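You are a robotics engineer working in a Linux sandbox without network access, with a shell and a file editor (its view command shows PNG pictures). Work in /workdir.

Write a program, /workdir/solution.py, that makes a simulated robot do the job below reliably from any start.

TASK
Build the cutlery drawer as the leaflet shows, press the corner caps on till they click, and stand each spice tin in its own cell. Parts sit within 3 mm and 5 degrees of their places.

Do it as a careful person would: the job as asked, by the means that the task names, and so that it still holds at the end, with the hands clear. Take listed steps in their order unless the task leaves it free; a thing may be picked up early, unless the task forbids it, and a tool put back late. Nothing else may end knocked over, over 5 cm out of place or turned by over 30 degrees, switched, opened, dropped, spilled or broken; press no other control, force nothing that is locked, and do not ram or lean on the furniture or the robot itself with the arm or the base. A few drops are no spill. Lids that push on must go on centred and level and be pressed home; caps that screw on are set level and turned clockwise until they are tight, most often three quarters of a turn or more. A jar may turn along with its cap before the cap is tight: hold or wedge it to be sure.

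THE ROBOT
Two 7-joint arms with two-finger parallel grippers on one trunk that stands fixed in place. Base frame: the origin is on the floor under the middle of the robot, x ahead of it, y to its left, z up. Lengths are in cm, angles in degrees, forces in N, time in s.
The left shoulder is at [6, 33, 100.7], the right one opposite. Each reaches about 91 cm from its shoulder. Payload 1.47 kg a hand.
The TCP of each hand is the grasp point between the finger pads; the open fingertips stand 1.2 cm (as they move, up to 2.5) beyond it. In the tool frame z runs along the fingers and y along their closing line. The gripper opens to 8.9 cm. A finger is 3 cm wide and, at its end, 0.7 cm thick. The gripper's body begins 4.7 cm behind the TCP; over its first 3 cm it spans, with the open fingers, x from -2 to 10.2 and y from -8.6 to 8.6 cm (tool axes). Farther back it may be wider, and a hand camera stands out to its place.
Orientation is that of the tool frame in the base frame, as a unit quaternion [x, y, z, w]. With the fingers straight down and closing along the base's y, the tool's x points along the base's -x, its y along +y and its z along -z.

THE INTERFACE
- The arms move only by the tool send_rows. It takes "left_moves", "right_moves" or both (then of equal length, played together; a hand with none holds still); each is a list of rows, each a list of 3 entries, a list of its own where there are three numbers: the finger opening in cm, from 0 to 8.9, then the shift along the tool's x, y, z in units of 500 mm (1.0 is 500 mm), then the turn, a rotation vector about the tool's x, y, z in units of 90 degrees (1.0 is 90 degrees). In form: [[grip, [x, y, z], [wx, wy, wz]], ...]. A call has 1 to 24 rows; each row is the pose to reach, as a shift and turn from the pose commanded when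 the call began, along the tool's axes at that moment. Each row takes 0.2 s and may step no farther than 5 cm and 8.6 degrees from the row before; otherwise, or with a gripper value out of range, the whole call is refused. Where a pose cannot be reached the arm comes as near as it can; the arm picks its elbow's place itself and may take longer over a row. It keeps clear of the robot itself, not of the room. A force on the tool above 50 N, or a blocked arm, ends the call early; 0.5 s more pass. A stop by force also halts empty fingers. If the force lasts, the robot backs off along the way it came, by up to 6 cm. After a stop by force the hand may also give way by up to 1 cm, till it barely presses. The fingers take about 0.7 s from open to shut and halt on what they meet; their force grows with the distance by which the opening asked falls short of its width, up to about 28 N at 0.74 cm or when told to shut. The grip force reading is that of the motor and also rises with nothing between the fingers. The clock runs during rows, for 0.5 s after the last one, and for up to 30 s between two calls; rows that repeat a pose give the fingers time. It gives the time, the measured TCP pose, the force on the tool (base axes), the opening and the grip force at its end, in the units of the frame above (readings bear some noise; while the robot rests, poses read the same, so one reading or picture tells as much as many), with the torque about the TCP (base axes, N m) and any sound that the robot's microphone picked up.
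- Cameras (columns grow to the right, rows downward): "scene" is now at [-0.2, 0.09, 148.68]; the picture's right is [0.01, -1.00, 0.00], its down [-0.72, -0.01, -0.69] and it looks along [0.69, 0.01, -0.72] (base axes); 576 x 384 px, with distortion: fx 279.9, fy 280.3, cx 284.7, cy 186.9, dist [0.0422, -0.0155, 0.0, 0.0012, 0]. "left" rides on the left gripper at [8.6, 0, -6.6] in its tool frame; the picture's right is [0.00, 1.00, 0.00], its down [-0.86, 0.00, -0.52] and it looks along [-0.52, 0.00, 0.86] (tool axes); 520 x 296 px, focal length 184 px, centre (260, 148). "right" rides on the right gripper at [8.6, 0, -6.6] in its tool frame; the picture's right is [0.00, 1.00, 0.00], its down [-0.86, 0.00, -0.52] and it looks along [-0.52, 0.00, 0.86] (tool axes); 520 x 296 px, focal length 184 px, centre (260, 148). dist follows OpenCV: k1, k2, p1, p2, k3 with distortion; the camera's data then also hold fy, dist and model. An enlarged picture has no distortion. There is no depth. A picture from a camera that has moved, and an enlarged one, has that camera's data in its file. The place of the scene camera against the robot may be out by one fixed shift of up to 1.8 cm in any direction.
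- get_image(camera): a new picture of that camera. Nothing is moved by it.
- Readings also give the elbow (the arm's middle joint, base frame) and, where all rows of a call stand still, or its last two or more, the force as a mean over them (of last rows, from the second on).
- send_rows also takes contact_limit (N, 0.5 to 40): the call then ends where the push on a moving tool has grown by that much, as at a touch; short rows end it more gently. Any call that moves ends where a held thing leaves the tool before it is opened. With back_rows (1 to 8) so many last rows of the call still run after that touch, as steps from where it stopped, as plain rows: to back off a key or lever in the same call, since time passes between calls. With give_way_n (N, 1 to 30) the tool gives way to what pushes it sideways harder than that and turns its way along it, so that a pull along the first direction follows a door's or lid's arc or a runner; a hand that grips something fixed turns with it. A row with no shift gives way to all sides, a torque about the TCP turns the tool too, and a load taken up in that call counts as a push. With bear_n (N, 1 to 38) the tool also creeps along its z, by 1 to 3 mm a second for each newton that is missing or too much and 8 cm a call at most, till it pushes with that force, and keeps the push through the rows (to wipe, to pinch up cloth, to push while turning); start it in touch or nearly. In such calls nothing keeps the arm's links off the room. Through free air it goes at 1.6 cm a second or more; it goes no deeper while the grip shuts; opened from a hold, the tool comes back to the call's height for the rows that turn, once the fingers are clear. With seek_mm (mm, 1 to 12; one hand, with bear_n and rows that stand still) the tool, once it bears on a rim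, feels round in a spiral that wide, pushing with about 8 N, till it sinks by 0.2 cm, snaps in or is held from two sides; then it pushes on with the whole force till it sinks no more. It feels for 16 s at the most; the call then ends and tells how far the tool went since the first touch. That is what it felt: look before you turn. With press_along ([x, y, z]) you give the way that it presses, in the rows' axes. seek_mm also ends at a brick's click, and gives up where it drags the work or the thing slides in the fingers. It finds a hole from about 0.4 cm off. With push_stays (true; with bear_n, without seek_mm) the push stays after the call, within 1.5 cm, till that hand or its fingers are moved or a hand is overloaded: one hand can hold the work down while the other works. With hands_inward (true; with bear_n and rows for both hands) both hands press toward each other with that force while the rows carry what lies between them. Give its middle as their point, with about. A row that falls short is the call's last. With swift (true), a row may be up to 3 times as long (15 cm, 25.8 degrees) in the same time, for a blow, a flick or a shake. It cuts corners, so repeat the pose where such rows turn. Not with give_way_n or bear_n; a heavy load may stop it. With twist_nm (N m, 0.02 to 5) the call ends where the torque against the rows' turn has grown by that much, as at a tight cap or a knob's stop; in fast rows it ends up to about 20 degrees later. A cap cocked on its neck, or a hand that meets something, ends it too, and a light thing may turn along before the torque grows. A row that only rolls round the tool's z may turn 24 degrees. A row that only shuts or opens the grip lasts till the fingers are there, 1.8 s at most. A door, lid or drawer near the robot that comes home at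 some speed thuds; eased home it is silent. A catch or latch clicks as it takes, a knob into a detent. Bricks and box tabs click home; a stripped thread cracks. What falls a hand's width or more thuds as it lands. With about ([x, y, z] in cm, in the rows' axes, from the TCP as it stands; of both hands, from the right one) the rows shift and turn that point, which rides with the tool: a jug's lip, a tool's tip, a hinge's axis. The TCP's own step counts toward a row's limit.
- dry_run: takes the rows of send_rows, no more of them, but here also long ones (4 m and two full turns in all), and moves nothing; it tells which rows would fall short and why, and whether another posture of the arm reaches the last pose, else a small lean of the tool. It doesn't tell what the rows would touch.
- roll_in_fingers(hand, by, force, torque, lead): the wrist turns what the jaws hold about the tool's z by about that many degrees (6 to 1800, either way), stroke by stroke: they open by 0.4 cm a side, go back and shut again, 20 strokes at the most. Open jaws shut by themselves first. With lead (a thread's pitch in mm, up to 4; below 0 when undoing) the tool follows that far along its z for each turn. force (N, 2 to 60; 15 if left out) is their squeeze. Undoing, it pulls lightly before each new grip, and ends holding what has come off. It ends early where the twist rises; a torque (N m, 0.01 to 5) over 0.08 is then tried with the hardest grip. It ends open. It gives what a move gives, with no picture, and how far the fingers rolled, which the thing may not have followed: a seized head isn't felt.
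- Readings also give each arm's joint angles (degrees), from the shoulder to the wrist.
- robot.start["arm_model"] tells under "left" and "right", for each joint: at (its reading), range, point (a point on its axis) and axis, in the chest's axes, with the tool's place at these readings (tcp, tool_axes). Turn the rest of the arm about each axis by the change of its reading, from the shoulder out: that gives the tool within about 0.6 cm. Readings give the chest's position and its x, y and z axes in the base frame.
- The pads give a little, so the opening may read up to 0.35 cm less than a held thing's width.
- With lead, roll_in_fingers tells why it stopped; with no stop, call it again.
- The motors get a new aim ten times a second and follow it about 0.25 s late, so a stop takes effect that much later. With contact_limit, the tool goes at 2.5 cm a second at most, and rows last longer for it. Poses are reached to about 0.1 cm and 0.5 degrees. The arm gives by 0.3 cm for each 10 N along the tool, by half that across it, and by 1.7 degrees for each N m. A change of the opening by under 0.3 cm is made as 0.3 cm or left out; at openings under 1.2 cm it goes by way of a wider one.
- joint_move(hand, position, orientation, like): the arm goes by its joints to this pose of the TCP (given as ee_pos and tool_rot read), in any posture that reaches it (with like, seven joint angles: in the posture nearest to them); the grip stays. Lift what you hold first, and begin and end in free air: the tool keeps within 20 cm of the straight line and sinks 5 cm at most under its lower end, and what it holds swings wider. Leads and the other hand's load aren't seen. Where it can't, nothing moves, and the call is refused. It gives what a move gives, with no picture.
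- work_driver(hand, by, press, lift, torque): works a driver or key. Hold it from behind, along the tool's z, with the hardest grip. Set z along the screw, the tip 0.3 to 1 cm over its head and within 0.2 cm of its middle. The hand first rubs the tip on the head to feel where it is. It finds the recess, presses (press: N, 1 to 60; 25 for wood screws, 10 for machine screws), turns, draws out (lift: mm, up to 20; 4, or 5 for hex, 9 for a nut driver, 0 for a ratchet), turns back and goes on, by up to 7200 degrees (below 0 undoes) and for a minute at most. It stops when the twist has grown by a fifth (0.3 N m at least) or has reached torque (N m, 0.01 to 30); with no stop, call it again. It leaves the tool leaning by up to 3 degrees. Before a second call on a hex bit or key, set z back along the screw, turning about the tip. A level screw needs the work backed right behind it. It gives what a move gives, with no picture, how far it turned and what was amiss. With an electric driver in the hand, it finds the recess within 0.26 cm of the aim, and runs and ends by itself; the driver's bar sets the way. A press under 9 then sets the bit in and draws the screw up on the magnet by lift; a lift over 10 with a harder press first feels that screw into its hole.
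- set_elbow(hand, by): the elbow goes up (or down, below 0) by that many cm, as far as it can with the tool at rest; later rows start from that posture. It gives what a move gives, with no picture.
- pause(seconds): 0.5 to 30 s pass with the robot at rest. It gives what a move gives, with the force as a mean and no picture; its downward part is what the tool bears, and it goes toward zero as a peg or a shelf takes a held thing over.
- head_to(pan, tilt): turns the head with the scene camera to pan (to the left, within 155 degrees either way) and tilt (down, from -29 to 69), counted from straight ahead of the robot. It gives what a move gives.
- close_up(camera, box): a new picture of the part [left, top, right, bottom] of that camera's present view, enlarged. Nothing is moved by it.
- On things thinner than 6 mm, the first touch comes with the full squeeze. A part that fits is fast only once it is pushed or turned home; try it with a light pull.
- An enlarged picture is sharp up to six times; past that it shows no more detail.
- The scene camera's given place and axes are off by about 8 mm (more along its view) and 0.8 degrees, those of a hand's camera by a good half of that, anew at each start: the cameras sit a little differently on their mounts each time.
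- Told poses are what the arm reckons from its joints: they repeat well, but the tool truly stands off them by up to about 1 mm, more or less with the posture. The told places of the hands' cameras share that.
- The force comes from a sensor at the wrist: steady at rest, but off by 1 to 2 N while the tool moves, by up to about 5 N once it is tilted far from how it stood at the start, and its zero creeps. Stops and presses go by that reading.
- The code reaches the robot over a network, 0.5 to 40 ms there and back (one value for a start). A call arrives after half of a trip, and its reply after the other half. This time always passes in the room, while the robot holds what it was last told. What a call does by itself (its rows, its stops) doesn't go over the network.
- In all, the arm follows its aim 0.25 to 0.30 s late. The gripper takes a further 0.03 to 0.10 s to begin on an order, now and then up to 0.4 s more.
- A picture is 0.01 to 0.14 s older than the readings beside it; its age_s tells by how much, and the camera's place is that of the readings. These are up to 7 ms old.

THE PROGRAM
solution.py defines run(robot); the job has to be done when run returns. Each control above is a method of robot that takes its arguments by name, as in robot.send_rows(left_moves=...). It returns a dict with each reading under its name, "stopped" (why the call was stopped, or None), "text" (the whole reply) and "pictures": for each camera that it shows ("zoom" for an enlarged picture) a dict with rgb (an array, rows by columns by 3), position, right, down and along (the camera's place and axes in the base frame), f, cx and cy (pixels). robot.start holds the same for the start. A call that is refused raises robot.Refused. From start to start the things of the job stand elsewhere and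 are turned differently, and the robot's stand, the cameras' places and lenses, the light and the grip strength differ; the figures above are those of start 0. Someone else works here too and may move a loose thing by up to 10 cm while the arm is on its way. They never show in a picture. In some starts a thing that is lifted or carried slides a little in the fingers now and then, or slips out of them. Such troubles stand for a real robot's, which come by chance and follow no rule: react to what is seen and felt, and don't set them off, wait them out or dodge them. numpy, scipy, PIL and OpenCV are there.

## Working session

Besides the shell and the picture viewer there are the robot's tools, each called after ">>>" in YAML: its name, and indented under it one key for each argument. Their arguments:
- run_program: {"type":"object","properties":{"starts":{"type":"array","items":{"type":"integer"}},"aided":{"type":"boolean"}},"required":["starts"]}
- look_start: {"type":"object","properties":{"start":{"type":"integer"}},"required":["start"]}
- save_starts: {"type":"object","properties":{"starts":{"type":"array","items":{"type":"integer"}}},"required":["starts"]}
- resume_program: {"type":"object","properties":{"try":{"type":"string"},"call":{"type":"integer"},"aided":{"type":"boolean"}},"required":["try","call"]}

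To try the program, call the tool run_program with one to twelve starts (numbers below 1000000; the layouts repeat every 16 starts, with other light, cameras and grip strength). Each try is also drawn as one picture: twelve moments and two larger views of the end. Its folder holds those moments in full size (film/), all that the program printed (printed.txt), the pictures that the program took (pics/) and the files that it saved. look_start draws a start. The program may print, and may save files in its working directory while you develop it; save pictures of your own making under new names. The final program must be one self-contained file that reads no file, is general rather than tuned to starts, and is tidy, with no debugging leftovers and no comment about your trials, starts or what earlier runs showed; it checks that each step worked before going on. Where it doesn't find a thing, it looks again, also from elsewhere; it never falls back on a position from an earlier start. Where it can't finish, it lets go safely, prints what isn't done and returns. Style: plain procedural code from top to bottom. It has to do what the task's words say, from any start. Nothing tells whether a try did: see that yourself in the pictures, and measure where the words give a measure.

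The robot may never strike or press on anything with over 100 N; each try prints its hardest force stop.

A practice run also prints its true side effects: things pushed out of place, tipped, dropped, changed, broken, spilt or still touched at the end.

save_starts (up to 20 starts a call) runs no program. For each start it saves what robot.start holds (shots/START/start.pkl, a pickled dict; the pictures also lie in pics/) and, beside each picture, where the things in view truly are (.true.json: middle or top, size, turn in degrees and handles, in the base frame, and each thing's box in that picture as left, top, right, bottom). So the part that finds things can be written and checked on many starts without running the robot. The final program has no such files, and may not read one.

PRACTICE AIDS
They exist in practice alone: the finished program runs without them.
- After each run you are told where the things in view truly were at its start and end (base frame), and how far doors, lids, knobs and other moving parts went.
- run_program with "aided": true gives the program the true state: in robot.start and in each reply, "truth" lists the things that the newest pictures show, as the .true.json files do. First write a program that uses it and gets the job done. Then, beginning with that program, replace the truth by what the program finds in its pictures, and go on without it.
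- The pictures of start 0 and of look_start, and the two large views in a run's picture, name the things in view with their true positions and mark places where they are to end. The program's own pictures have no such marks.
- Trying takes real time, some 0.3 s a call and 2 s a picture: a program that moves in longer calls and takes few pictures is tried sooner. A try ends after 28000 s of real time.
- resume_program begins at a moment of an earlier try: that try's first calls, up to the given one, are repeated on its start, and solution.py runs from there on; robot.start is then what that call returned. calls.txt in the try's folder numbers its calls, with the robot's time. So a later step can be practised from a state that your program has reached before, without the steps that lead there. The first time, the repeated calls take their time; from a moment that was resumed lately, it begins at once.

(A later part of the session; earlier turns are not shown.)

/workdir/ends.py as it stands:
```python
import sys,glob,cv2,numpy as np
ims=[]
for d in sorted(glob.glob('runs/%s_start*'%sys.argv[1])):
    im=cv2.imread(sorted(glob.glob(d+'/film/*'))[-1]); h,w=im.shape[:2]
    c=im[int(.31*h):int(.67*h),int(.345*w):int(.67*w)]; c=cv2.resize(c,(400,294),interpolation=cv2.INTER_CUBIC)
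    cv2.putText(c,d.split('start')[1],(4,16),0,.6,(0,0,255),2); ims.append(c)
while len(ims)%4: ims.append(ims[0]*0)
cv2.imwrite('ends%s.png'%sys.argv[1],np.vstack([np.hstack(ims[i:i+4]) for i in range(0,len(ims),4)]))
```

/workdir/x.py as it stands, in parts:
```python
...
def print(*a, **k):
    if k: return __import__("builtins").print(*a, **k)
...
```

>>> run_program:
  starts: [1003,2012,3005,4014,50000,60001,70002,80003,160004,320007,480009,640015]

```text
start 1003: the program ran to its end; ended at 1168 s after 897 calls; force stops 0; side effects: none; picture: runs/032_start1003/film.png
truly, at the start (base frame, cm): drawer floor middle [66.6, 0.4, 76.5], turned -96.0 degrees; corner post middle [55.3, 36.1, 77.4], turned -56.0 degrees; corner post middle [64.0, 37.9, 77.4], turned -117.0 degrees; corner post middle [76.6, 38.4, 77.4], turned -82.0 degrees; corner post middle [85.5, 38.7, 77.4], turned -65.0 degrees; long drawer wall middle [69.5, 20.2, 77.4], turned 0.0 degrees; short drawer wall middle [69.5, 28.2, 77.4], turned 0.0 degrees; long drawer wall middle [69.5, 24.2, 77.4], turned 0.0 degrees; short drawer wall middle [69.5, 32.2, 77.4], turned 0.0 degrees; oak cross rail middle [69.5, -22.2, 77.4], turned 0.0 degrees; oak divider middle [69.5, -26.2, 77.4], turned 0.0 degrees; oak divider middle [69.5, -30.2, 77.4], turned 0.0 degrees; oak divider middle [69.5, -34.2, 77.4], turned 0.0 degrees; paprika tin middle [73.5, -46.1, 78.0], turned -83.0 degrees; turmeric tin middle [56.2, -40.7, 78.0], turned -108.0 degrees; basil tin middle [89.6, -41.4, 78.0], turned -91.0 degrees
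truly, at the end (base frame, cm): drawer floor middle [64.8, -1.1, 76.5], turned -81.0 degrees; corner post middle [54.7, -17.7, 79.0], turned 9.0 degrees; corner post middle [79.5, -14.0, 79.0], turned 98.0 degrees; corner post middle [50.2, 11.9, 79.0], turned -81.0 degrees; corner post middle [74.9, 15.6, 79.0], turned -170.0 degrees; long drawer wall middle [77.3, 0.8, 78.6], turned -81.0 degrees; short drawer wall middle [67.1, -15.9, 78.6], turned 9.0 degrees; long drawer wall middle [52.5, -2.9, 78.6], turned -81.0 degrees; short drawer wall middle [62.6, 13.8, 78.6], turned 9.0 degrees; oak cross rail middle [71.7, -0.1, 78.6], turned 99.0 degrees; oak divider middle [63.8, 6.3, 78.6], turned 9.0 degrees; oak divider middle [66.1, -8.5, 78.6], turned 8.0 degrees; oak divider middle [64.9, -1.0, 78.6], turned 8.0 degrees; paprika tin middle [72.7, 11.5, 79.6], turned -73.0 degrees; turmeric tin middle [73.9, 4.1, 79.6], turned -121.0 degrees; basil tin middle [75.1, -3.4, 79.6], turned -50.0 degrees
back left cap: the fingers did not get hold of the cap
The drawer is built and filled.

start 2012: the program ran to its end; ended at 1345 s after 1004 calls; force stops 0; side effects: none; picture: runs/032_start2012/film.png
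truly, at the start (base frame, cm): drawer floor middle [66.2, -2.0, 76.5], turned -86.0 degrees; corner post middle [60.4, 38.4, 77.4], turned -58.0 degrees; corner post middle [65.9, 37.3, 77.4], turned -81.0 degrees; corner post middle [86.2, 28.8, 77.4], turned -74.0 degrees; corner post middle [88.5, 39.4, 77.4], turned -107.0 degrees; long drawer wall middle [69.5, 20.2, 77.4], turned 0.0 degrees; short drawer wall middle [69.5, 28.2, 77.4], turned 0.0 degrees; long drawer wall middle [69.5, 24.2, 77.4], turned 0.0 degrees; short drawer wall middle [69.5, 32.2, 77.4], turned 0.0 degrees; oak cross rail middle [69.5, -22.2, 77.4], turned 0.0 degrees; oak divider middle [69.5, -26.2, 77.4], turned 0.0 degrees; oak divider middle [69.5, -30.2, 77.4], turned 0.0 degrees; oak divider middle [69.5, -34.2, 77.4], turned 0.0 degrees; paprika tin middle [73.4, -43.7, 78.0], turned -90.0 degrees; turmeric tin middle [57.3, -44.1, 78.0], turned -121.0 degrees; basil tin middle [85.0, -40.7, 78.0], turned -57.0 degrees
truly, at the end (base frame, cm): drawer floor middle [64.9, -1.2, 76.5], turned -82.0 degrees; corner post middle [54.7, -17.9, 79.0], turned 8.0 degrees; corner post middle [79.5, -14.3, 79.0], turned 98.0 degrees; corner post middle [50.4, 11.9, 79.0], turned -82.0 degrees; corner post middle [75.2, 15.5, 79.0], turned -172.0 degrees; long drawer wall middle [77.3, 0.5, 78.6], turned -82.0 degrees; short drawer wall middle [62.7, 13.7, 78.6], turned 8.0 degrees; long drawer wall middle [52.5, -3.1, 78.6], turned -82.0 degrees; short drawer wall middle [67.0, -16.2, 78.6], turned 8.0 degrees; oak cross rail middle [71.7, -0.3, 78.6], turned 98.0 degrees; oak divider middle [63.8, 6.2, 78.6], turned 8.0 degrees; oak divider middle [66.0, -8.7, 78.6], turned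 8.0 degrees; oak divider middle [64.9, -1.3, 78.6], turned 8.0 degrees; paprika tin middle [72.9, 11.3, 79.6], turned -83.0 degrees; turmeric tin middle [73.9, 3.8, 79.6], turned -130.0 degrees; basil tin middle [75.1, -3.6, 79.6], turned -51.0 degrees
back right post: it slipped out of the fingers
front left post: it slipped out of the fingers
front left post: it slipped out of the fingers
The drawer is built and filled.

start 3005: the program ran to its end; ended at 1107 s after 866 calls; force stops 0; side effects: none; picture: runs/032_start3005/film.png
truly, at the start (base frame, cm): drawer floor middle [67.0, -1.7, 76.5], turned -92.0 degrees; corner post middle [53.4, 30.0, 77.4], turned -79.0 degrees; corner post middle [69.0, 39.0, 77.4], turned -77.0 degrees; corner post middle [62.2, 37.5, 77.4], turned -75.0 degrees; corner post middle [75.7, 38.0, 77.4], turned -102.0 degrees; long drawer wall middle [69.5, 20.2, 77.4], turned 0.0 degrees; short drawer wall middle [69.5, 28.2, 77.4], turned 0.0 degrees; long drawer wall middle [69.5, 24.2, 77.4], turned 0.0 degrees; short drawer wall middle [69.5, 32.2, 77.4], turned 0.0 degrees; oak cross rail middle [69.5, -22.2, 77.4], turned 0.0 degrees; oak divider middle [69.5, -26.2, 77.4], turned 0.0 degrees; oak divider middle [69.5, -30.2, 77.4], turned 0.0 degrees; oak divider middle [69.5, -34.2, 77.4], turned 0.0 degrees; paprika tin middle [73.0, -46.5, 78.0], turned -98.0 degrees; turmeric tin middle [54.5, -40.8, 78.0], turned -89.0 degrees; basil tin middle [86.0, -45.6, 78.0], turned -82.0 degrees
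truly, at the end (base frame, cm): drawer floor middle [64.8, -1.0, 76.5], turned -81.0 degrees; corner post middle [74.8, 15.7, 79.0], turned -170.0 degrees; corner post middle [50.1, 12.0, 79.0], turned -82.0 degrees; corner post middle [54.7, -17.7, 79.0], turned 8.0 degrees; corner post middle [79.4, -13.9, 79.0], turned 99.0 degrees; long drawer wall middle [77.1, 0.9, 78.6], turned -81.0 degrees; short drawer wall middle [62.4, 13.8, 78.6], turned 9.0 degrees; long drawer wall middle [52.4, -2.9, 78.6], turned -81.0 degrees; short drawer wall middle [67.0, -15.9, 78.6], turned 9.0 degrees; oak cross rail middle [71.4, 0.0, 78.6], turned 99.0 degrees; oak divider middle [63.6, 6.3, 78.6], turned 9.0 degrees; oak divider middle [64.7, -1.0, 78.6], turned 9.0 degrees; oak divider middle [65.9, -8.4, 78.6], turned 9.0 degrees; paprika tin middle [72.6, 11.5, 79.6], turned -93.0 degrees; turmeric tin middle [73.8, 4.1, 79.6], turned -111.0 degrees; basil tin middle [74.8, -3.3, 79.6], turned -85.0 degrees
The drawer is built and filled.

start 4014: the program ran to its end; ended at 1133 s after 863 calls; force stops 0; side effects: none; picture: runs/032_start4014/film.png
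truly, at the start (base frame, cm): drawer floor middle [67.0, -0.8, 76.5], turned -96.0 degrees; corner post middle [56.9, 38.2, 77.4], turned -126.0 degrees; corner post middle [66.1, 39.2, 77.4], turned -91.0 degrees; corner post middle [71.2, 38.7, 77.4], turned -95.0 degrees; corner post middle [85.1, 34.4, 77.4], turned -95.0 degrees; long drawer wall middle [69.5, 20.2, 77.4], turned 0.0 degrees; short drawer wall middle [69.5, 28.2, 77.4], turned 0.0 degrees; long drawer wall middle [69.5, 24.2, 77.4], turned 0.0 degrees; short drawer wall middle [69.5, 32.2, 77.4], turned 0.0 degrees; oak cross rail middle [69.5, -22.2, 77.4], turned 0.0 degrees; oak divider middle [69.5, -26.2, 77.4], turned 0.0 degrees; oak divider middle [69.5, -30.2, 77.4], turned 0.0 degrees; oak divider middle [69.5, -34.2, 77.4], turned 0.0 degrees; paprika tin middle [75.2, -43.2, 78.0], turned -81.0 degrees; turmeric tin middle [59.0, -46.0, 78.0], turned -88.0 degrees; basil tin middle [87.8, -41.0, 78.0], turned -85.0 degrees
truly, at the end (base frame, cm): drawer floor middle [64.8, -1.2, 76.5], turned -81.0 degrees; corner post middle [50.2, 11.8, 79.0], turned -81.0 degrees; corner post middle [54.7, -18.0, 79.0], turned 8.0 degrees; corner post middle [79.5, -14.2, 79.0], turned 98.0 degrees; corner post middle [75.0, 15.5, 79.0], turned -169.0 degrees; long drawer wall middle [77.3, 0.6, 78.6], turned -81.0 degrees; short drawer wall middle [67.2, -16.1, 78.6], turned 9.0 degrees; long drawer wall middle [52.5, -3.2, 78.6], turned -81.0 degrees; short drawer wall middle [62.7, 13.6, 78.6], turned 9.0 degrees; oak cross rail middle [71.6, -0.3, 78.6], turned 99.0 degrees; oak divider middle [63.8, 6.1, 78.6], turned 9.0 degrees; oak divider middle [66.0, -8.7, 78.6], turned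 9.0 degrees; oak divider middle [65.0, -1.3, 78.6], turned 9.0 degrees; paprika tin middle [72.8, 11.3, 79.6], turned -79.0 degrees; turmeric tin middle [73.9, 4.0, 79.6], turned -92.0 degrees; basil tin middle [75.1, -3.4, 79.6], turned -56.0 degrees
The drawer is built and filled.

start 50000: the program ran to its end; ended at 1196 s after 888 calls; force stops 0; side effects: none; picture: runs/032_start50000/film.png
truly, at the start (base frame, cm): drawer floor middle [68.7, -1.2, 76.5], turned -91.0 degrees; corner post middle [59.1, 36.0, 77.4], turned -67.0 degrees; corner post middle [63.7, 38.9, 77.4], turned -88.0 degrees; corner post middle [70.5, 38.6, 77.4], turned -84.0 degrees; corner post middle [90.9, 38.1, 77.4], turned -55.0 degrees; long drawer wall middle [69.5, 20.2, 77.4], turned 0.0 degrees; short drawer wall middle [69.5, 28.2, 77.4], turned 0.0 degrees; long drawer wall middle [69.5, 24.2, 77.4], turned 0.0 degrees; short drawer wall middle [69.5, 32.2, 77.4], turned 0.0 degrees; oak cross rail middle [69.5, -22.2, 77.4], turned 0.0 degrees; oak divider middle [69.5, -26.2, 77.4], turned 0.0 degrees; oak divider middle [69.5, -30.2, 77.4], turned 0.0 degrees; oak divider middle [69.5, -34.2, 77.4], turned 0.0 degrees; paprika tin middle [74.3, -44.8, 78.0], turned -82.0 degrees; turmeric tin middle [63.7, -47.9, 78.0], turned -92.0 degrees; basil tin middle [82.8, -45.6, 78.0], turned -87.0 degrees
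truly, at the end (base frame, cm): drawer floor middle [64.8, -1.1, 76.5], turned -81.0 degrees; corner post middle [54.6, -17.8, 79.0], turned 7.0 degrees; corner post middle [50.2, 11.9, 79.0], turned -82.0 degrees; corner post middle [79.4, -14.0, 79.0], turned 98.0 degrees; corner post middle [74.9, 15.6, 79.0], turned -171.0 degrees; long drawer wall middle [77.2, 0.8, 78.6], turned -81.0 degrees; short drawer wall middle [62.6, 13.7, 78.6], turned 9.0 degrees; long drawer wall middle [52.4, -2.9, 78.6], turned -81.0 degrees; short drawer wall middle [67.1, -15.9, 78.6], turned 9.0 degrees; oak cross rail middle [71.6, 0.0, 78.6], turned 99.0 degrees; oak divider middle [63.7, 6.4, 78.6], turned 9.0 degrees; oak divider middle [64.9, -1.0, 78.6], turned 9.0 degrees; oak divider middle [66.1, -8.5, 78.6], turned 9.0 degrees; paprika tin middle [72.7, 11.5, 79.6], turned -86.0 degrees; turmeric tin middle [73.9, 4.1, 79.6], turned -105.0 degrees; basil tin middle [75.1, -3.3, 79.6], turned -67.0 degrees
right wall: the short wall has slid in the fingers
The drawer is built and filled.

start 60001: the program ran to its end; ended at 1083 s after 847 calls; force stops 0; side effects: none; picture: runs/032_start60001/film.png
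truly, at the start (base frame, cm): drawer floor middle [69.3, -1.0, 76.5], turned -80.0 degrees; corner post middle [52.4, 39.1, 77.4], turned -96.0 degrees; corner post middle [53.0, 32.1, 77.4], turned -124.0 degrees; corner post middle [63.3, 37.8, 77.4], turned -122.0 degrees; corner post middle [69.6, 38.6, 77.4], turned -68.0 degrees; long drawer wall middle [69.5, 20.2, 77.4], turned 0.0 degrees; short drawer wall middle [69.5, 28.2, 77.4], turned 0.0 degrees; long drawer wall middle [69.5, 24.2, 77.4], turned 0.0 degrees; short drawer wall middle [70.1, 32.2, 77.4], turned -1.0 degrees; oak cross rail middle [69.5, -22.2, 77.4], turned 0.0 degrees; oak divider middle [69.5, -26.2, 77.4], turned 0.0 degrees; oak divider middle [69.5, -30.2, 77.4], turned 0.0 degrees; oak divider middle [69.7, -34.2, 77.4], turned -1.0 degrees; paprika tin middle [74.5, -46.9, 78.0], turned -68.0 degrees; turmeric tin middle [57.6, -41.7, 78.0], turned -65.0 degrees; basil tin middle [87.1, -31.1, 78.0], turned -79.0 degrees
truly, at the end (base frame, cm): drawer floor middle [64.8, -1.0, 76.5], turned -81.0 degrees; corner post middle [50.1, 11.9, 79.0], turned -81.0 degrees; corner post middle [74.8, 15.8, 79.0], turned -171.0 degrees; corner post middle [79.4, -13.9, 79.0], turned 98.0 degrees; corner post middle [54.7, -17.7, 79.0], turned 9.0 degrees; long drawer wall middle [77.1, 1.0, 78.6], turned -81.0 degrees; short drawer wall middle [67.1, -15.8, 78.6], turned 9.0 degrees; long drawer wall middle [52.4, -2.9, 78.6], turned -81.0 degrees; short drawer wall middle [62.5, 13.8, 78.6], turned 9.0 degrees; oak cross rail middle [71.5, 0.1, 78.6], turned 99.0 degrees; oak divider middle [63.6, 6.5, 78.6], turned 9.0 degrees; oak divider middle [65.9, -8.3, 78.6], turned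 9.0 degrees; oak divider middle [64.8, -0.9, 78.6], turned 9.0 degrees; paprika tin middle [72.5, 11.6, 79.6], turned -60.0 degrees; turmeric tin middle [73.8, 4.1, 79.6], turned -89.0 degrees; basil tin middle [74.8, -3.2, 79.6], turned -101.0 degrees
The drawer is built and filled.

start 70002: the program ran to its end; ended at 1138 s after 868 calls; force stops 0; side effects: none; picture: runs/032_start70002/film.png
truly, at the start (base frame, cm): drawer floor middle [68.3, -1.5, 76.5], turned -90.0 degrees; corner post middle [54.9, 36.2, 77.4], turned -82.0 degrees; corner post middle [61.9, 36.8, 77.4], turned -87.0 degrees; corner post middle [74.8, 37.2, 77.4], turned -84.0 degrees; corner post middle [80.3, 36.8, 77.4], turned -111.0 degrees; long drawer wall middle [69.5, 20.2, 77.4], turned 0.0 degrees; short drawer wall middle [69.5, 28.2, 77.4], turned 0.0 degrees; long drawer wall middle [69.5, 24.2, 77.4], turned 0.0 degrees; short drawer wall middle [69.5, 32.2, 77.4], turned 0.0 degrees; oak cross rail middle [69.5, -22.2, 77.4], turned 0.0 degrees; oak divider middle [69.5, -26.2, 77.4], turned 0.0 degrees; oak divider middle [69.5, -30.2, 77.4], turned 0.0 degrees; oak divider middle [69.5, -34.2, 77.4], turned 0.0 degrees; paprika tin middle [75.2, -41.3, 78.0], turned -94.0 degrees; turmeric tin middle [56.5, -44.5, 78.0], turned -106.0 degrees; basil tin middle [88.3, -36.1, 78.0], turned -73.0 degrees
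truly, at the end (base frame, cm): drawer floor middle [64.9, -1.1, 76.5], turned -81.0 degrees; corner post middle [54.9, -17.9, 79.0], turned 9.0 degrees; corner post middle [74.9, 15.7, 79.0], turned -171.0 degrees; corner post middle [50.2, 11.8, 79.0], turned -82.0 degrees; corner post middle [79.6, -13.9, 79.0], turned 99.0 degrees; long drawer wall middle [77.3, 1.0, 78.6], turned -81.0 degrees; short drawer wall middle [67.2, -15.9, 78.6], turned 9.0 degrees; long drawer wall middle [52.5, -2.9, 78.6], turned -81.0 degrees; short drawer wall middle [62.5, 13.8, 78.6], turned 9.0 degrees; oak cross rail middle [71.6, 0.1, 78.6], turned 99.0 degrees; oak divider middle [64.9, -1.0, 78.6], turned 9.0 degrees; oak divider middle [66.1, -8.4, 78.6], turned 9.0 degrees; oak divider middle [63.6, 6.4, 78.6], turned 9.0 degrees; paprika tin middle [72.7, 11.6, 79.6], turned -90.0 degrees; turmeric tin middle [73.9, 4.1, 79.6], turned -132.0 degrees; basil tin middle [75.0, -3.2, 79.6], turned -87.0 degrees
The drawer is built and filled.

start 80003: the program ran to its end; ended at 1111 s after 866 calls; force stops 0; side effects: none; picture: runs/032_start80003/film.png
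truly, at the start (base frame, cm): drawer floor middle [65.8, -1.4, 76.5], turned -87.0 degrees; corner post middle [53.5, 31.8, 77.4], turned -58.0 degrees; corner post middle [65.6, 38.0, 77.4], turned -78.0 degrees; corner post middle [76.9, 36.6, 77.4], turned -112.0 degrees; corner post middle [84.7, 38.4, 77.4], turned -114.0 degrees; long drawer wall middle [69.5, 20.2, 77.4], turned 0.0 degrees; short drawer wall middle [69.5, 28.2, 77.4], turned 0.0 degrees; long drawer wall middle [69.5, 24.2, 77.4], turned 0.0 degrees; short drawer wall middle [69.5, 32.2, 77.4], turned 0.0 degrees; oak cross rail middle [69.5, -22.2, 77.4], turned 0.0 degrees; oak divider middle [69.5, -26.2, 77.4], turned 0.0 degrees; oak divider middle [69.5, -30.2, 77.4], turned 0.0 degrees; oak divider middle [69.5, -34.2, 77.4], turned 0.0 degrees; paprika tin middle [71.5, -44.0, 78.0], turned -89.0 degrees; turmeric tin middle [56.0, -42.8, 78.0], turned -114.0 degrees; basil tin middle [78.5, -40.3, 78.0], turned -109.0 degrees
truly, at the end (base frame, cm): drawer floor middle [64.8, -1.0, 76.5], turned -81.0 degrees; corner post middle [54.6, -17.8, 79.0], turned 9.0 degrees; corner post middle [79.4, -14.0, 79.0], turned 99.0 degrees; corner post middle [50.1, 12.0, 79.0], turned -80.0 degrees; corner post middle [74.9, 15.7, 79.0], turned -171.0 degrees; long drawer wall middle [77.1, 0.9, 78.6], turned -81.0 degrees; short drawer wall middle [62.5, 13.9, 78.6], turned 9.0 degrees; long drawer wall middle [52.4, -2.9, 78.6], turned -81.0 degrees; short drawer wall middle [67.0, -15.9, 78.6], turned 9.0 degrees; oak cross rail middle [71.5, 0.1, 78.6], turned 99.0 degrees; oak divider middle [64.8, -1.0, 78.6], turned 9.0 degrees; oak divider middle [65.9, -8.4, 78.6], turned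 9.0 degrees; oak divider middle [63.6, 6.4, 78.6], turned 9.0 degrees; paprika tin middle [72.7, 11.6, 79.6], turned -68.0 degrees; turmeric tin middle [73.8, 4.2, 79.6], turned -132.0 degrees; basil tin middle [74.9, -3.1, 79.6], turned -99.0 degrees
The drawer is built and filled.

start 160004: the program ran to its end; ended at 1285 s after 963 calls; force stops 0; side effects: none; picture: runs/032_start160004/film.png
truly, at the start (base frame, cm): drawer floor middle [66.4, -0.8, 76.5], turned -84.0 degrees; corner post middle [53.7, 30.9, 77.4], turned -54.0 degrees; corner post middle [54.0, 36.7, 77.4], turned -86.0 degrees; corner post middle [72.3, 37.5, 77.4], turned -93.0 degrees; corner post middle [92.4, 29.8, 77.4], turned -123.0 degrees; long drawer wall middle [69.5, 20.2, 77.4], turned 0.0 degrees; short drawer wall middle [69.5, 28.2, 77.4], turned 0.0 degrees; long drawer wall middle [69.5, 24.2, 77.4], turned 0.0 degrees; short drawer wall middle [69.5, 32.2, 77.4], turned 0.0 degrees; oak cross rail middle [69.5, -22.2, 77.4], turned 0.0 degrees; oak divider middle [69.5, -26.2, 77.4], turned 0.0 degrees; oak divider middle [69.5, -30.2, 77.4], turned 0.0 degrees; oak divider middle [69.5, -34.2, 77.4], turned 0.0 degrees; paprika tin middle [74.3, -41.2, 78.0], turned -88.0 degrees; turmeric tin middle [58.4, -41.7, 78.0], turned -107.0 degrees; basil tin middle [90.7, -39.8, 78.0], turned -99.0 degrees
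truly, at the end (base frame, cm): drawer floor middle [64.9, -1.1, 76.5], turned -81.0 degrees; corner post middle [54.8, -17.8, 79.0], turned 9.0 degrees; corner post middle [50.2, 11.8, 79.0], turned -81.0 degrees; corner post middle [79.6, -14.0, 79.0], turned 99.0 degrees; corner post middle [74.9, 15.7, 79.0], turned -173.0 degrees; long drawer wall middle [77.3, 0.9, 78.6], turned -81.0 degrees; short drawer wall middle [62.6, 13.8, 78.6], turned 9.0 degrees; long drawer wall middle [52.5, -3.0, 78.6], turned -81.0 degrees; short drawer wall middle [67.3, -15.9, 78.6], turned 9.0 degrees; oak cross rail middle [71.7, 0.0, 78.6], turned 99.0 degrees; oak divider middle [63.8, 6.4, 78.6], turned 9.0 degrees; oak divider middle [66.2, -8.5, 78.6], turned 9.0 degrees; oak divider middle [65.0, -1.0, 78.6], turned 9.0 degrees; paprika tin middle [72.8, 11.7, 79.6], turned -88.0 degrees; turmeric tin middle [74.0, 4.1, 79.6], turned -116.0 degrees; basil tin middle [75.1, -3.3, 79.6], turned -121.0 degrees
front wall: the long wall has slid in the fingers
right divider: the divider has slid in the fingers
right divider: the divider has slid in the fingers
The drawer is built and filled.

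start 320007: the program ran to its end; ended at 1099 s after 859 calls; force stops 0; side effects: none; picture: runs/032_start320007/film.png
truly, at the start (base frame, cm): drawer floor middle [68.3, -2.4, 76.5], turned -88.0 degrees; corner post middle [52.6, 34.6, 77.4], turned -75.0 degrees; corner post middle [65.6, 38.8, 77.4], turned -116.0 degrees; corner post middle [75.6, 37.6, 77.4], turned -80.0 degrees; corner post middle [84.8, 37.4, 77.4], turned -74.0 degrees; long drawer wall middle [69.5, 20.2, 77.4], turned 0.0 degrees; short drawer wall middle [69.5, 28.2, 77.4], turned 0.0 degrees; long drawer wall middle [69.5, 24.2, 77.4], turned 0.0 degrees; short drawer wall middle [69.5, 32.2, 77.4], turned 0.0 degrees; oak cross rail middle [69.5, -22.2, 77.4], turned 0.0 degrees; oak divider middle [69.5, -26.2, 77.4], turned 0.0 degrees; oak divider middle [69.5, -30.2, 77.4], turned 0.0 degrees; oak divider middle [69.5, -34.2, 77.4], turned 0.0 degrees; paprika tin middle [73.9, -41.8, 78.0], turned -87.0 degrees; turmeric tin middle [58.4, -42.6, 78.0], turned -114.0 degrees; basil tin middle [91.5, -34.9, 78.0], turned -112.0 degrees
truly, at the end (base frame, cm): drawer floor middle [64.9, -1.1, 76.5], turned -81.0 degrees; corner post middle [54.9, -17.8, 79.0], turned 9.0 degrees; corner post middle [79.6, -13.9, 79.0], turned 99.0 degrees; corner post middle [50.3, 11.8, 79.0], turned -81.0 degrees; corner post middle [74.9, 15.8, 79.0], turned -171.0 degrees; long drawer wall middle [52.6, -3.0, 78.6], turned -81.0 degrees; short drawer wall middle [67.3, -15.9, 78.6], turned 9.0 degrees; long drawer wall middle [77.2, 0.9, 78.6], turned -81.0 degrees; short drawer wall middle [62.6, 13.7, 78.6], turned 9.0 degrees; oak cross rail middle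 [71.7, 0.0, 78.6], turned 99.0 degrees; oak divider middle [63.7, 6.3, 78.6], turned 9.0 degrees; oak divider middle [64.9, -1.0, 78.6], turned 9.0 degrees; oak divider middle [66.2, -8.4, 78.6], turned 9.0 degrees; paprika tin middle [72.7, 11.6, 79.6], turned -72.0 degrees; turmeric tin middle [73.9, 4.2, 79.6], turned -119.0 degrees; basil tin middle [75.1, -3.2, 79.6], turned -73.0 degrees
The drawer is built and filled.

start 480009: the program ran to its end; ended at 1147 s after 882 calls; force stops 0; side effects: none; picture: runs/032_start480009/film.png
truly, at the start (base frame, cm): drawer floor middle [68.4, -1.4, 76.5], turned -89.0 degrees; corner post middle [54.2, 38.0, 77.4], turned -71.0 degrees; corner post middle [65.7, 37.6, 77.4], turned -104.0 degrees; corner post middle [71.6, 37.8, 77.4], turned -73.0 degrees; corner post middle [91.8, 24.8, 77.4], turned -58.0 degrees; long drawer wall middle [69.5, 20.2, 77.4], turned 0.0 degrees; short drawer wall middle [69.5, 28.2, 77.4], turned 0.0 degrees; long drawer wall middle [69.5, 24.2, 77.4], turned 0.0 degrees; short drawer wall middle [69.5, 32.2, 77.4], turned 0.0 degrees; oak cross rail middle [69.5, -22.2, 77.4], turned 0.0 degrees; oak divider middle [69.5, -26.2, 77.4], turned 0.0 degrees; oak divider middle [69.5, -30.2, 77.4], turned 0.0 degrees; oak divider middle [69.5, -34.2, 77.4], turned 0.0 degrees; paprika tin middle [74.6, -41.8, 78.0], turned -111.0 degrees; turmeric tin middle [58.7, -41.6, 78.0], turned -83.0 degrees; basil tin middle [85.5, -41.9, 78.0], turned -123.0 degrees
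truly, at the end (base frame, cm): drawer floor middle [64.8, -1.1, 76.5], turned -81.0 degrees; corner post middle [50.1, 11.9, 79.0], turned -82.0 degrees; corner post middle [79.4, -14.0, 79.0], turned 99.0 degrees; corner post middle [54.7, -17.8, 79.0], turned 9.0 degrees; corner post middle [74.9, 15.7, 79.0], turned -171.0 degrees; long drawer wall middle [77.2, 0.8, 78.6], turned -81.0 degrees; short drawer wall middle [67.1, -15.9, 78.6], turned 8.0 degrees; long drawer wall middle [52.3, -2.9, 78.6], turned -81.0 degrees; short drawer wall middle [62.5, 13.8, 78.6], turned 9.0 degrees; oak cross rail middle [71.5, 0.0, 78.6], turned 99.0 degrees; oak divider middle [63.7, 6.4, 78.6], turned 9.0 degrees; oak divider middle [66.0, -8.5, 78.6], turned 8.0 degrees; oak divider middle [64.8, -1.0, 78.6], turned 8.0 degrees; paprika tin middle [72.7, 11.6, 79.6], turned -102.0 degrees; turmeric tin middle [73.8, 4.1, 79.6], turned -91.0 degrees; basil tin middle [74.9, -3.3, 79.6], turned -97.0 degrees
The drawer is built and filled.

start 640015: the program ran to its end; ended at 1279 s after 972 calls; force stops 0; side effects: none; picture: runs/032_start640015/film.png
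truly, at the start (base frame, cm): drawer floor middle [68.5, -0.7, 76.5], turned -82.0 degrees; corner post middle [56.1, 38.8, 77.4], turned -77.0 degrees; corner post middle [68.6, 38.0, 77.4], turned -103.0 degrees; corner post middle [77.2, 37.3, 77.4], turned -96.0 degrees; corner post middle [84.7, 30.9, 77.4], turned -105.0 degrees; long drawer wall middle [69.5, 20.2, 77.4], turned 0.0 degrees; short drawer wall middle [69.5, 28.2, 77.4], turned 0.0 degrees; long drawer wall middle [69.5, 24.2, 77.4], turned 0.0 degrees; short drawer wall middle [69.5, 32.2, 77.4], turned 0.0 degrees; oak cross rail middle [69.5, -22.2, 77.4], turned 0.0 degrees; oak divider middle [69.5, -26.2, 77.4], turned 0.0 degrees; oak divider middle [69.5, -30.2, 77.4], turned 0.0 degrees; oak divider middle [69.5, -34.2, 77.4], turned 0.0 degrees; paprika tin middle [72.4, -43.4, 78.0], turned -107.0 degrees; turmeric tin middle [57.6, -43.7, 78.0], turned -77.0 degrees; pepper tin middle [65.4, -46.6, 78.0], turned -76.0 degrees
truly, at the end (base frame, cm): drawer floor middle [64.9, -1.0, 76.5], turned -81.0 degrees; corner post middle [54.9, -17.8, 79.0], turned 9.0 degrees; corner post middle [79.5, -13.8, 79.0], turned 99.0 degrees; corner post middle [50.1, 11.8, 79.0], turned -80.0 degrees; corner post middle [74.8, 15.8, 79.0], turned -171.0 degrees; long drawer wall middle [52.5, -3.0, 78.6], turned -81.0 degrees; short drawer wall middle [62.5, 13.8, 78.6], turned 9.0 degrees; long drawer wall middle [77.2, 1.0, 78.6], turned -81.0 degrees; short drawer wall middle [67.2, -15.8, 78.6], turned 9.0 degrees; oak cross rail middle [71.6, 0.1, 78.6], turned 99.0 degrees; oak divider middle [63.7, 6.4, 78.6], turned 9.0 degrees; oak divider middle [64.9, -1.0, 78.6], turned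 9.0 degrees; oak divider middle [66.1, -8.4, 78.6], turned 9.0 degrees; paprika tin middle [72.6, 11.6, 79.6], turned -102.0 degrees; turmeric tin middle [73.8, 4.2, 79.6], turned -97.0 degrees; basil tin middle [75.0, -3.1, 79.6], turned -121.0 degrees
back left post: it slipped out of the fingers
basil tin: it slipped out of the fingers
The drawer is built and filled.
```

```bash
cd /workdir; cmp solution.py final_v1.py && echo same; python3 ends.py 032; ls runs/032_start1003; head -c 400 runs/032_start1003/calls.txt; echo; for d in runs/032_start*; do echo -n "${d#*start}:$(grep -c -i snap $d/calls.txt) "; done; echo
python3 - <<'E'
import numpy as np
# end truth as reported: floor, 4 posts, 2 long walls, 2 short walls, rail, 3 dividers, 3 tins
R={1003:"64.8 -1.1 54.7 -17.7 79.5 -14.0 50.2 11.9 74.9 15.6 77.3 .8 67.1 -15.9 52.5 -2.9 62.6 13.8 71.7 -.1 63.8 6.3 66.1 -8.5 64.9 -1.0 72.7 11.5 73.9 4.1 75.1 -3.4",
2012:"64.9 -1.2 54.7 -17.9 79.5 -14.3 50.4 11.9 75.2 15.5 77.3 .5 62.7 13.7 52.5 -3.1 67.0 -16.2 71.7 -.3 63.8 6.2 66.0 -8.7 64.9 -1.3 72.9 11.3 73.9 3.8 75.1 -3.6",
3005:"64.8 -1.0 74.8 15.7 50.1 12.0 54.7 -17.7 79.4 -13.9 77.1 .9 62.4 13.8 52.4 -2.9 67.0 -15.9 71.4 0 63.6 6.3 64.7 -1.0 65.9 -8.4 72.6 11.5 73.8 4.1 74.8 -3.3",
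4014:"64.8 -1.2 50.2 11.8 54.7 -18.0 79.5 -14.2 75.0 15.5 77.3 .6 67.2 -16.1 52.5 -3.2 62.7 13.6 71.6 -.3 63.8 6.1 66.0 -8.7 65.0 -1.3 72.8 11.3 73.9 4.0 75.1 -3.4",
50000:"64.8 -1.1 54.6 -17.8 50.2 11.9 79.4 -14.0 74.9 15.6 77.2 .8 62.6 13.7 52.4 -2.9 67.1 -15.9 71.6 0 63.7 6.4 64.9 -1.0 66.1 -8.5 72.7 11.5 73.9 4.1 75.1 -3.3",
60001:"64.8 -1.0 50.1 11.9 74.8 15.8 79.4 -13.9 54.7 -17.7 77.1 1.0 67.1 -15.8 52.4 -2.9 62.5 13.8 71.5 .1 63.6 6.5 65.9 -8.3 64.8 -.9 72.5 11.6 73.8 4.1 74.8 -3.2",
70002:"64.9 -1.1 54.9 -17.9 74.9 15.7 50.2 11.8 79.6 -13.9 77.3 1.0 67.2 -15.9 52.5 -2.9 62.5 13.8 71.6 .1 64.9 -1.0 66.1 -8.4 63.6 6.4 72.7 11.6 73.9 4.1 75.0 -3.2",
80003:"64.8 -1.0 54.6 -17.8 79.4 -14.0 50.1 12.0 74.9 15.7 77.1 .9 62.5 13.9 52.4 -2.9 67.0 -15.9 71.5 .1 64.8 -1.0 65.9 -8.4 63.6 6.4 72.7 11.6 73.8 4.2 74.9 -3.1",
160004:"64.9 -1.1 54.8 -17.8 50.2 11.8 79.6 -14.0 74.9 15.7 77.3 .9 62.6 13.8 52.5 -3.0 67.3 -15.9 71.7 0 63.8 6.4 66.2 -8.5 65.0 -1.0 72.8 11.7 74.0 4.1 75.1 -3.3",
320007:"64.9 -1.1 54.9 -17.8 79.6 -13.9 50.3 11.8 74.9 15.8 52.6 -3.0 67.3 -15.9 77.2 .9 62.6 13.7 71.7 0 63.7 6.3 64.9 -1.0 66.2 -8.4 72.7 11.6 73.9 4.2 75.1 -3.2",
480009:"64.8 -1.1 50.1 11.9 79.4 -14.0 54.7 -17.8 74.9 15.7 77.2 .8 67.1 -15.9 52.3 -2.9 62.5 13.8 71.5 0 63.7 6.4 66.0 -8.5 64.8 -1.0 72.7 11.6 73.8 4.1 74.9 -3.3",
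640015:"64.9 -1.0 54.9 -17.8 79.5 -13.8 50.1 11.8 74.8 15.8 52.5 -3.0 62.5 13.8 77.2 1.0 67.2 -15.8 71.6 .1 63.7 6.4 64.9 -1.0 66.1 -8.4 72.6 11.6 73.8 4.2 75.0 -3.1"}
N=np.array([complex(a*12.5,b*15) for a in(1,-1) for b in(1,-1)]+[12.5,-12.5,15j,-15j,6.8,0,7.5j,-7.5j]+[9.65+1j*y for y in(11.25,3.75,-3.75)])
for k,s in R.items():
    v=np.array(s.split(),float); z=v[::2]+1j*v[1::2]; z=z[1:]-z[0]; y0=8 if k==2012 else 9
    e=min((abs((z*np.exp(-1j*np.radians(y)))[:,None]-N).min(1) for y in np.arange(y0-.5,y0+.51,.05)),key=lambda e:(e**2).sum())
    print(k,'worst part %.2f cm, worst tin %.2f cm'%(e[:12].max(),e[12:].max()))
E
```

```text
same
calls.txt
film
film.png
pics
printed.txt
solution.py
1 2.2 s send_rows
2 4.5 s send_rows
3 8.7 s joint_move
4 12.7 s joint_move
5 15.7 s send_rows
6 15.7 s get_image
7 19.0 s send_rows
8 19.0 s get_image
9 21.6 s send_rows
10 21.6 s get_image
11 23.9 s send_rows
12 23.9 s get_image
13 27.1 s send_rows
14 27.1 s get_image
15 28.7 s send_rows
16 29.6 s send_rows
17 32.2 s send_rows
18 33.2 s joint_move
19 37.5 s send_rows
20 37.5 s get_image
21 41.3 s
1003:0 160004:0 2012:0 3005:0 320007:0 4014:0 480009:0 50000:0 60001:0 640015:0 70002:0 80003:0 
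1003 worst part 0.18 cm, worst tin 0.20 cm
2012 worst part 0.16 cm, worst tin 0.13 cm
3005 worst part 0.13 cm, worst tin 0.12 cm
4014 worst part 0.22 cm, worst tin 0.21 cm
50000 worst part 0.18 cm, worst tin 0.21 cm
60001 worst part 0.12 cm, worst tin 0.11 cm
70002 worst part 0.18 cm, worst tin 0.09 cm
80003 worst part 0.13 cm, worst tin 0.16 cm
160004 worst part 0.14 cm, worst tin 0.22 cm
320007 worst part 0.16 cm, worst tin 0.12 cm
480009 worst part 0.18 cm, worst tin 0.13 cm
640015 worst part 0.13 cm, worst tin 0.07 cm
```

View /workdir/ends032.png

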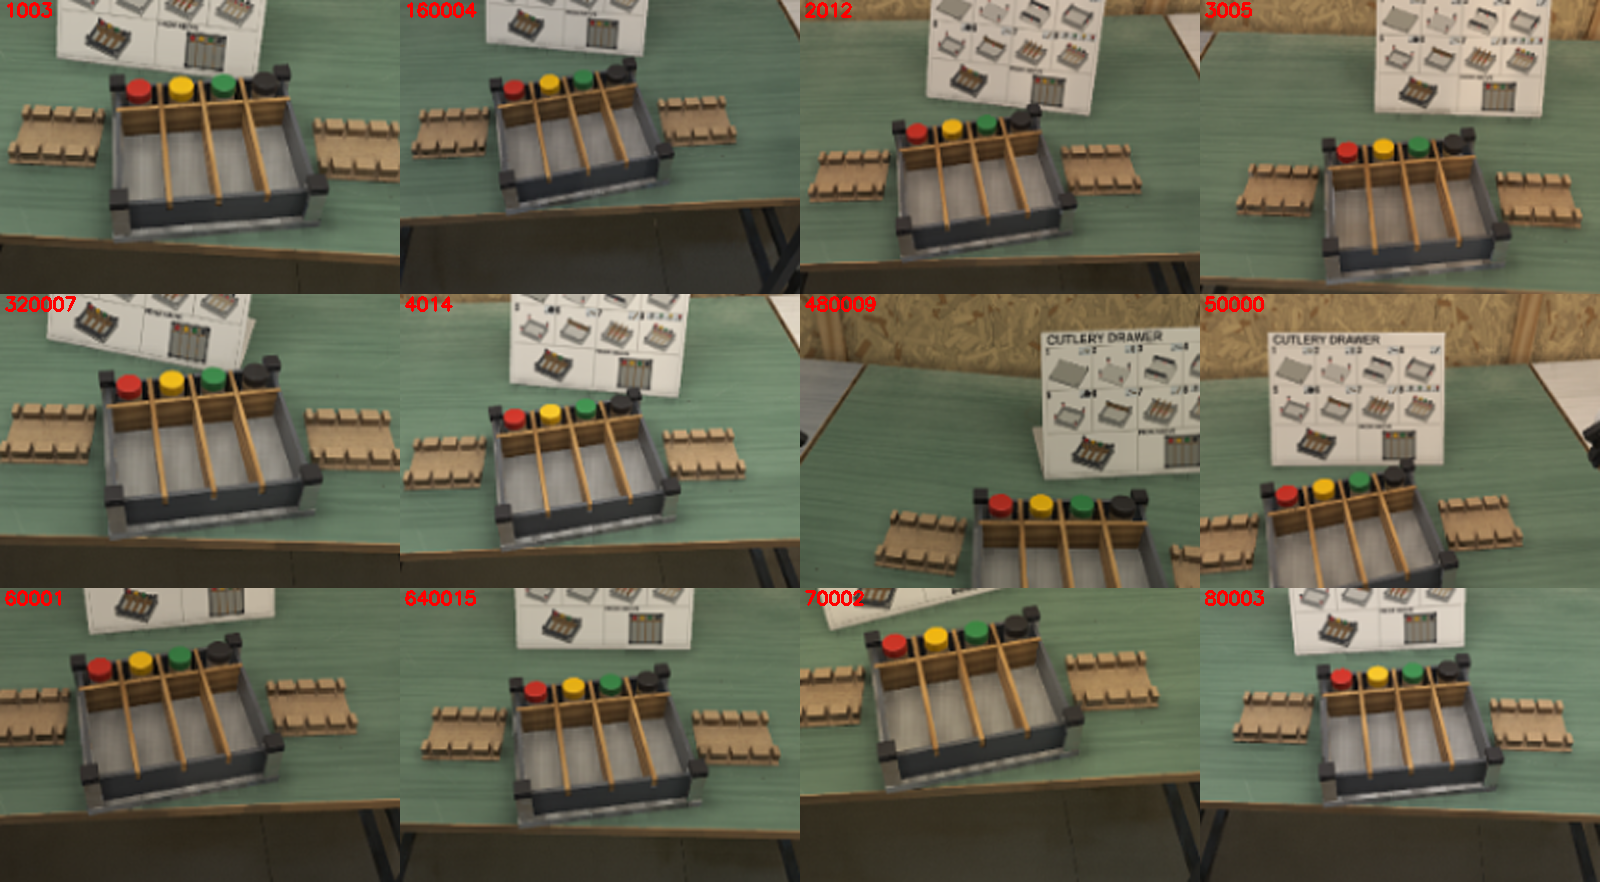

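```bash
cd /workdir && python3 - <<'E'
import glob,cv2,numpy as np
ims=[cv2.imread(sorted(glob.glob('runs/032_start%d/film/*'%k))[-1]) for k in (480009,50000)]
cv2.imwrite('ends032_two.png',np.hstack([cv2.resize(i,(860,573),interpolation=cv2.INTER_CUBIC) for i in ims]))
E
```

```text
(no output)
```

View /workdir/ends032_two.png

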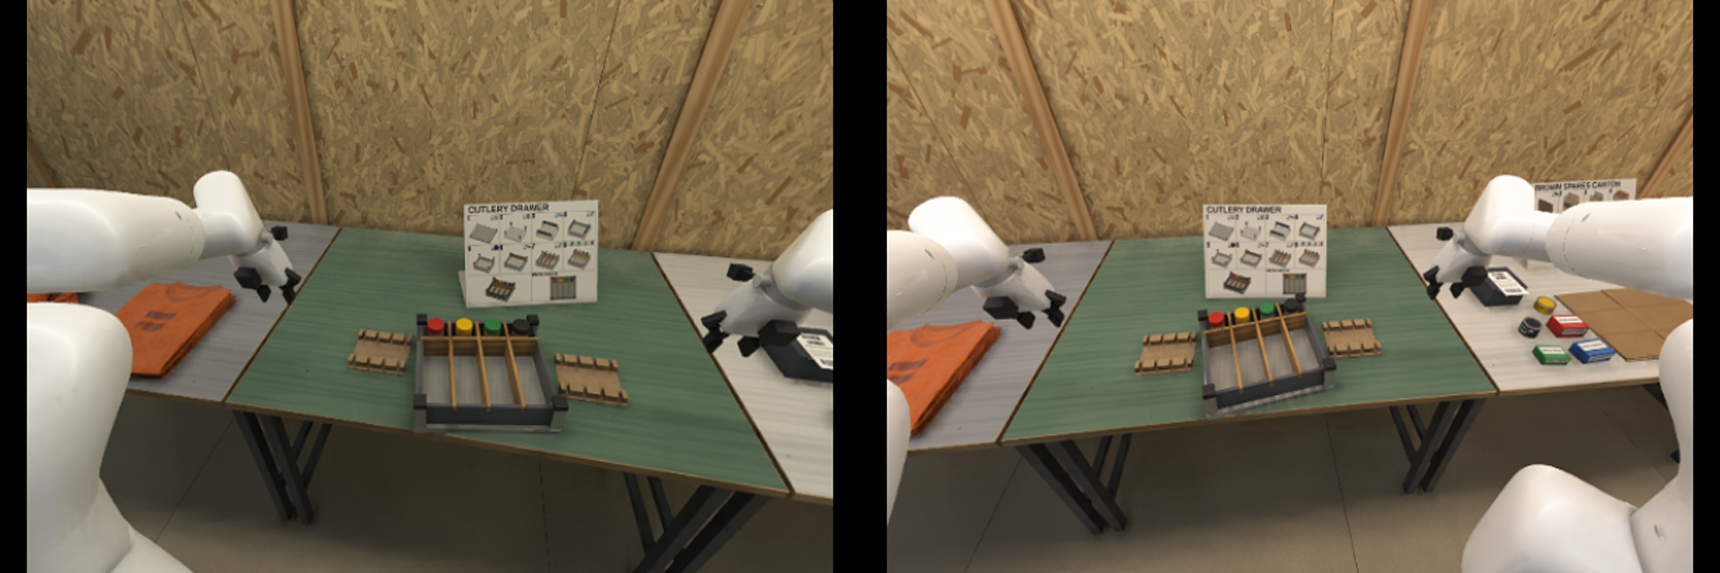

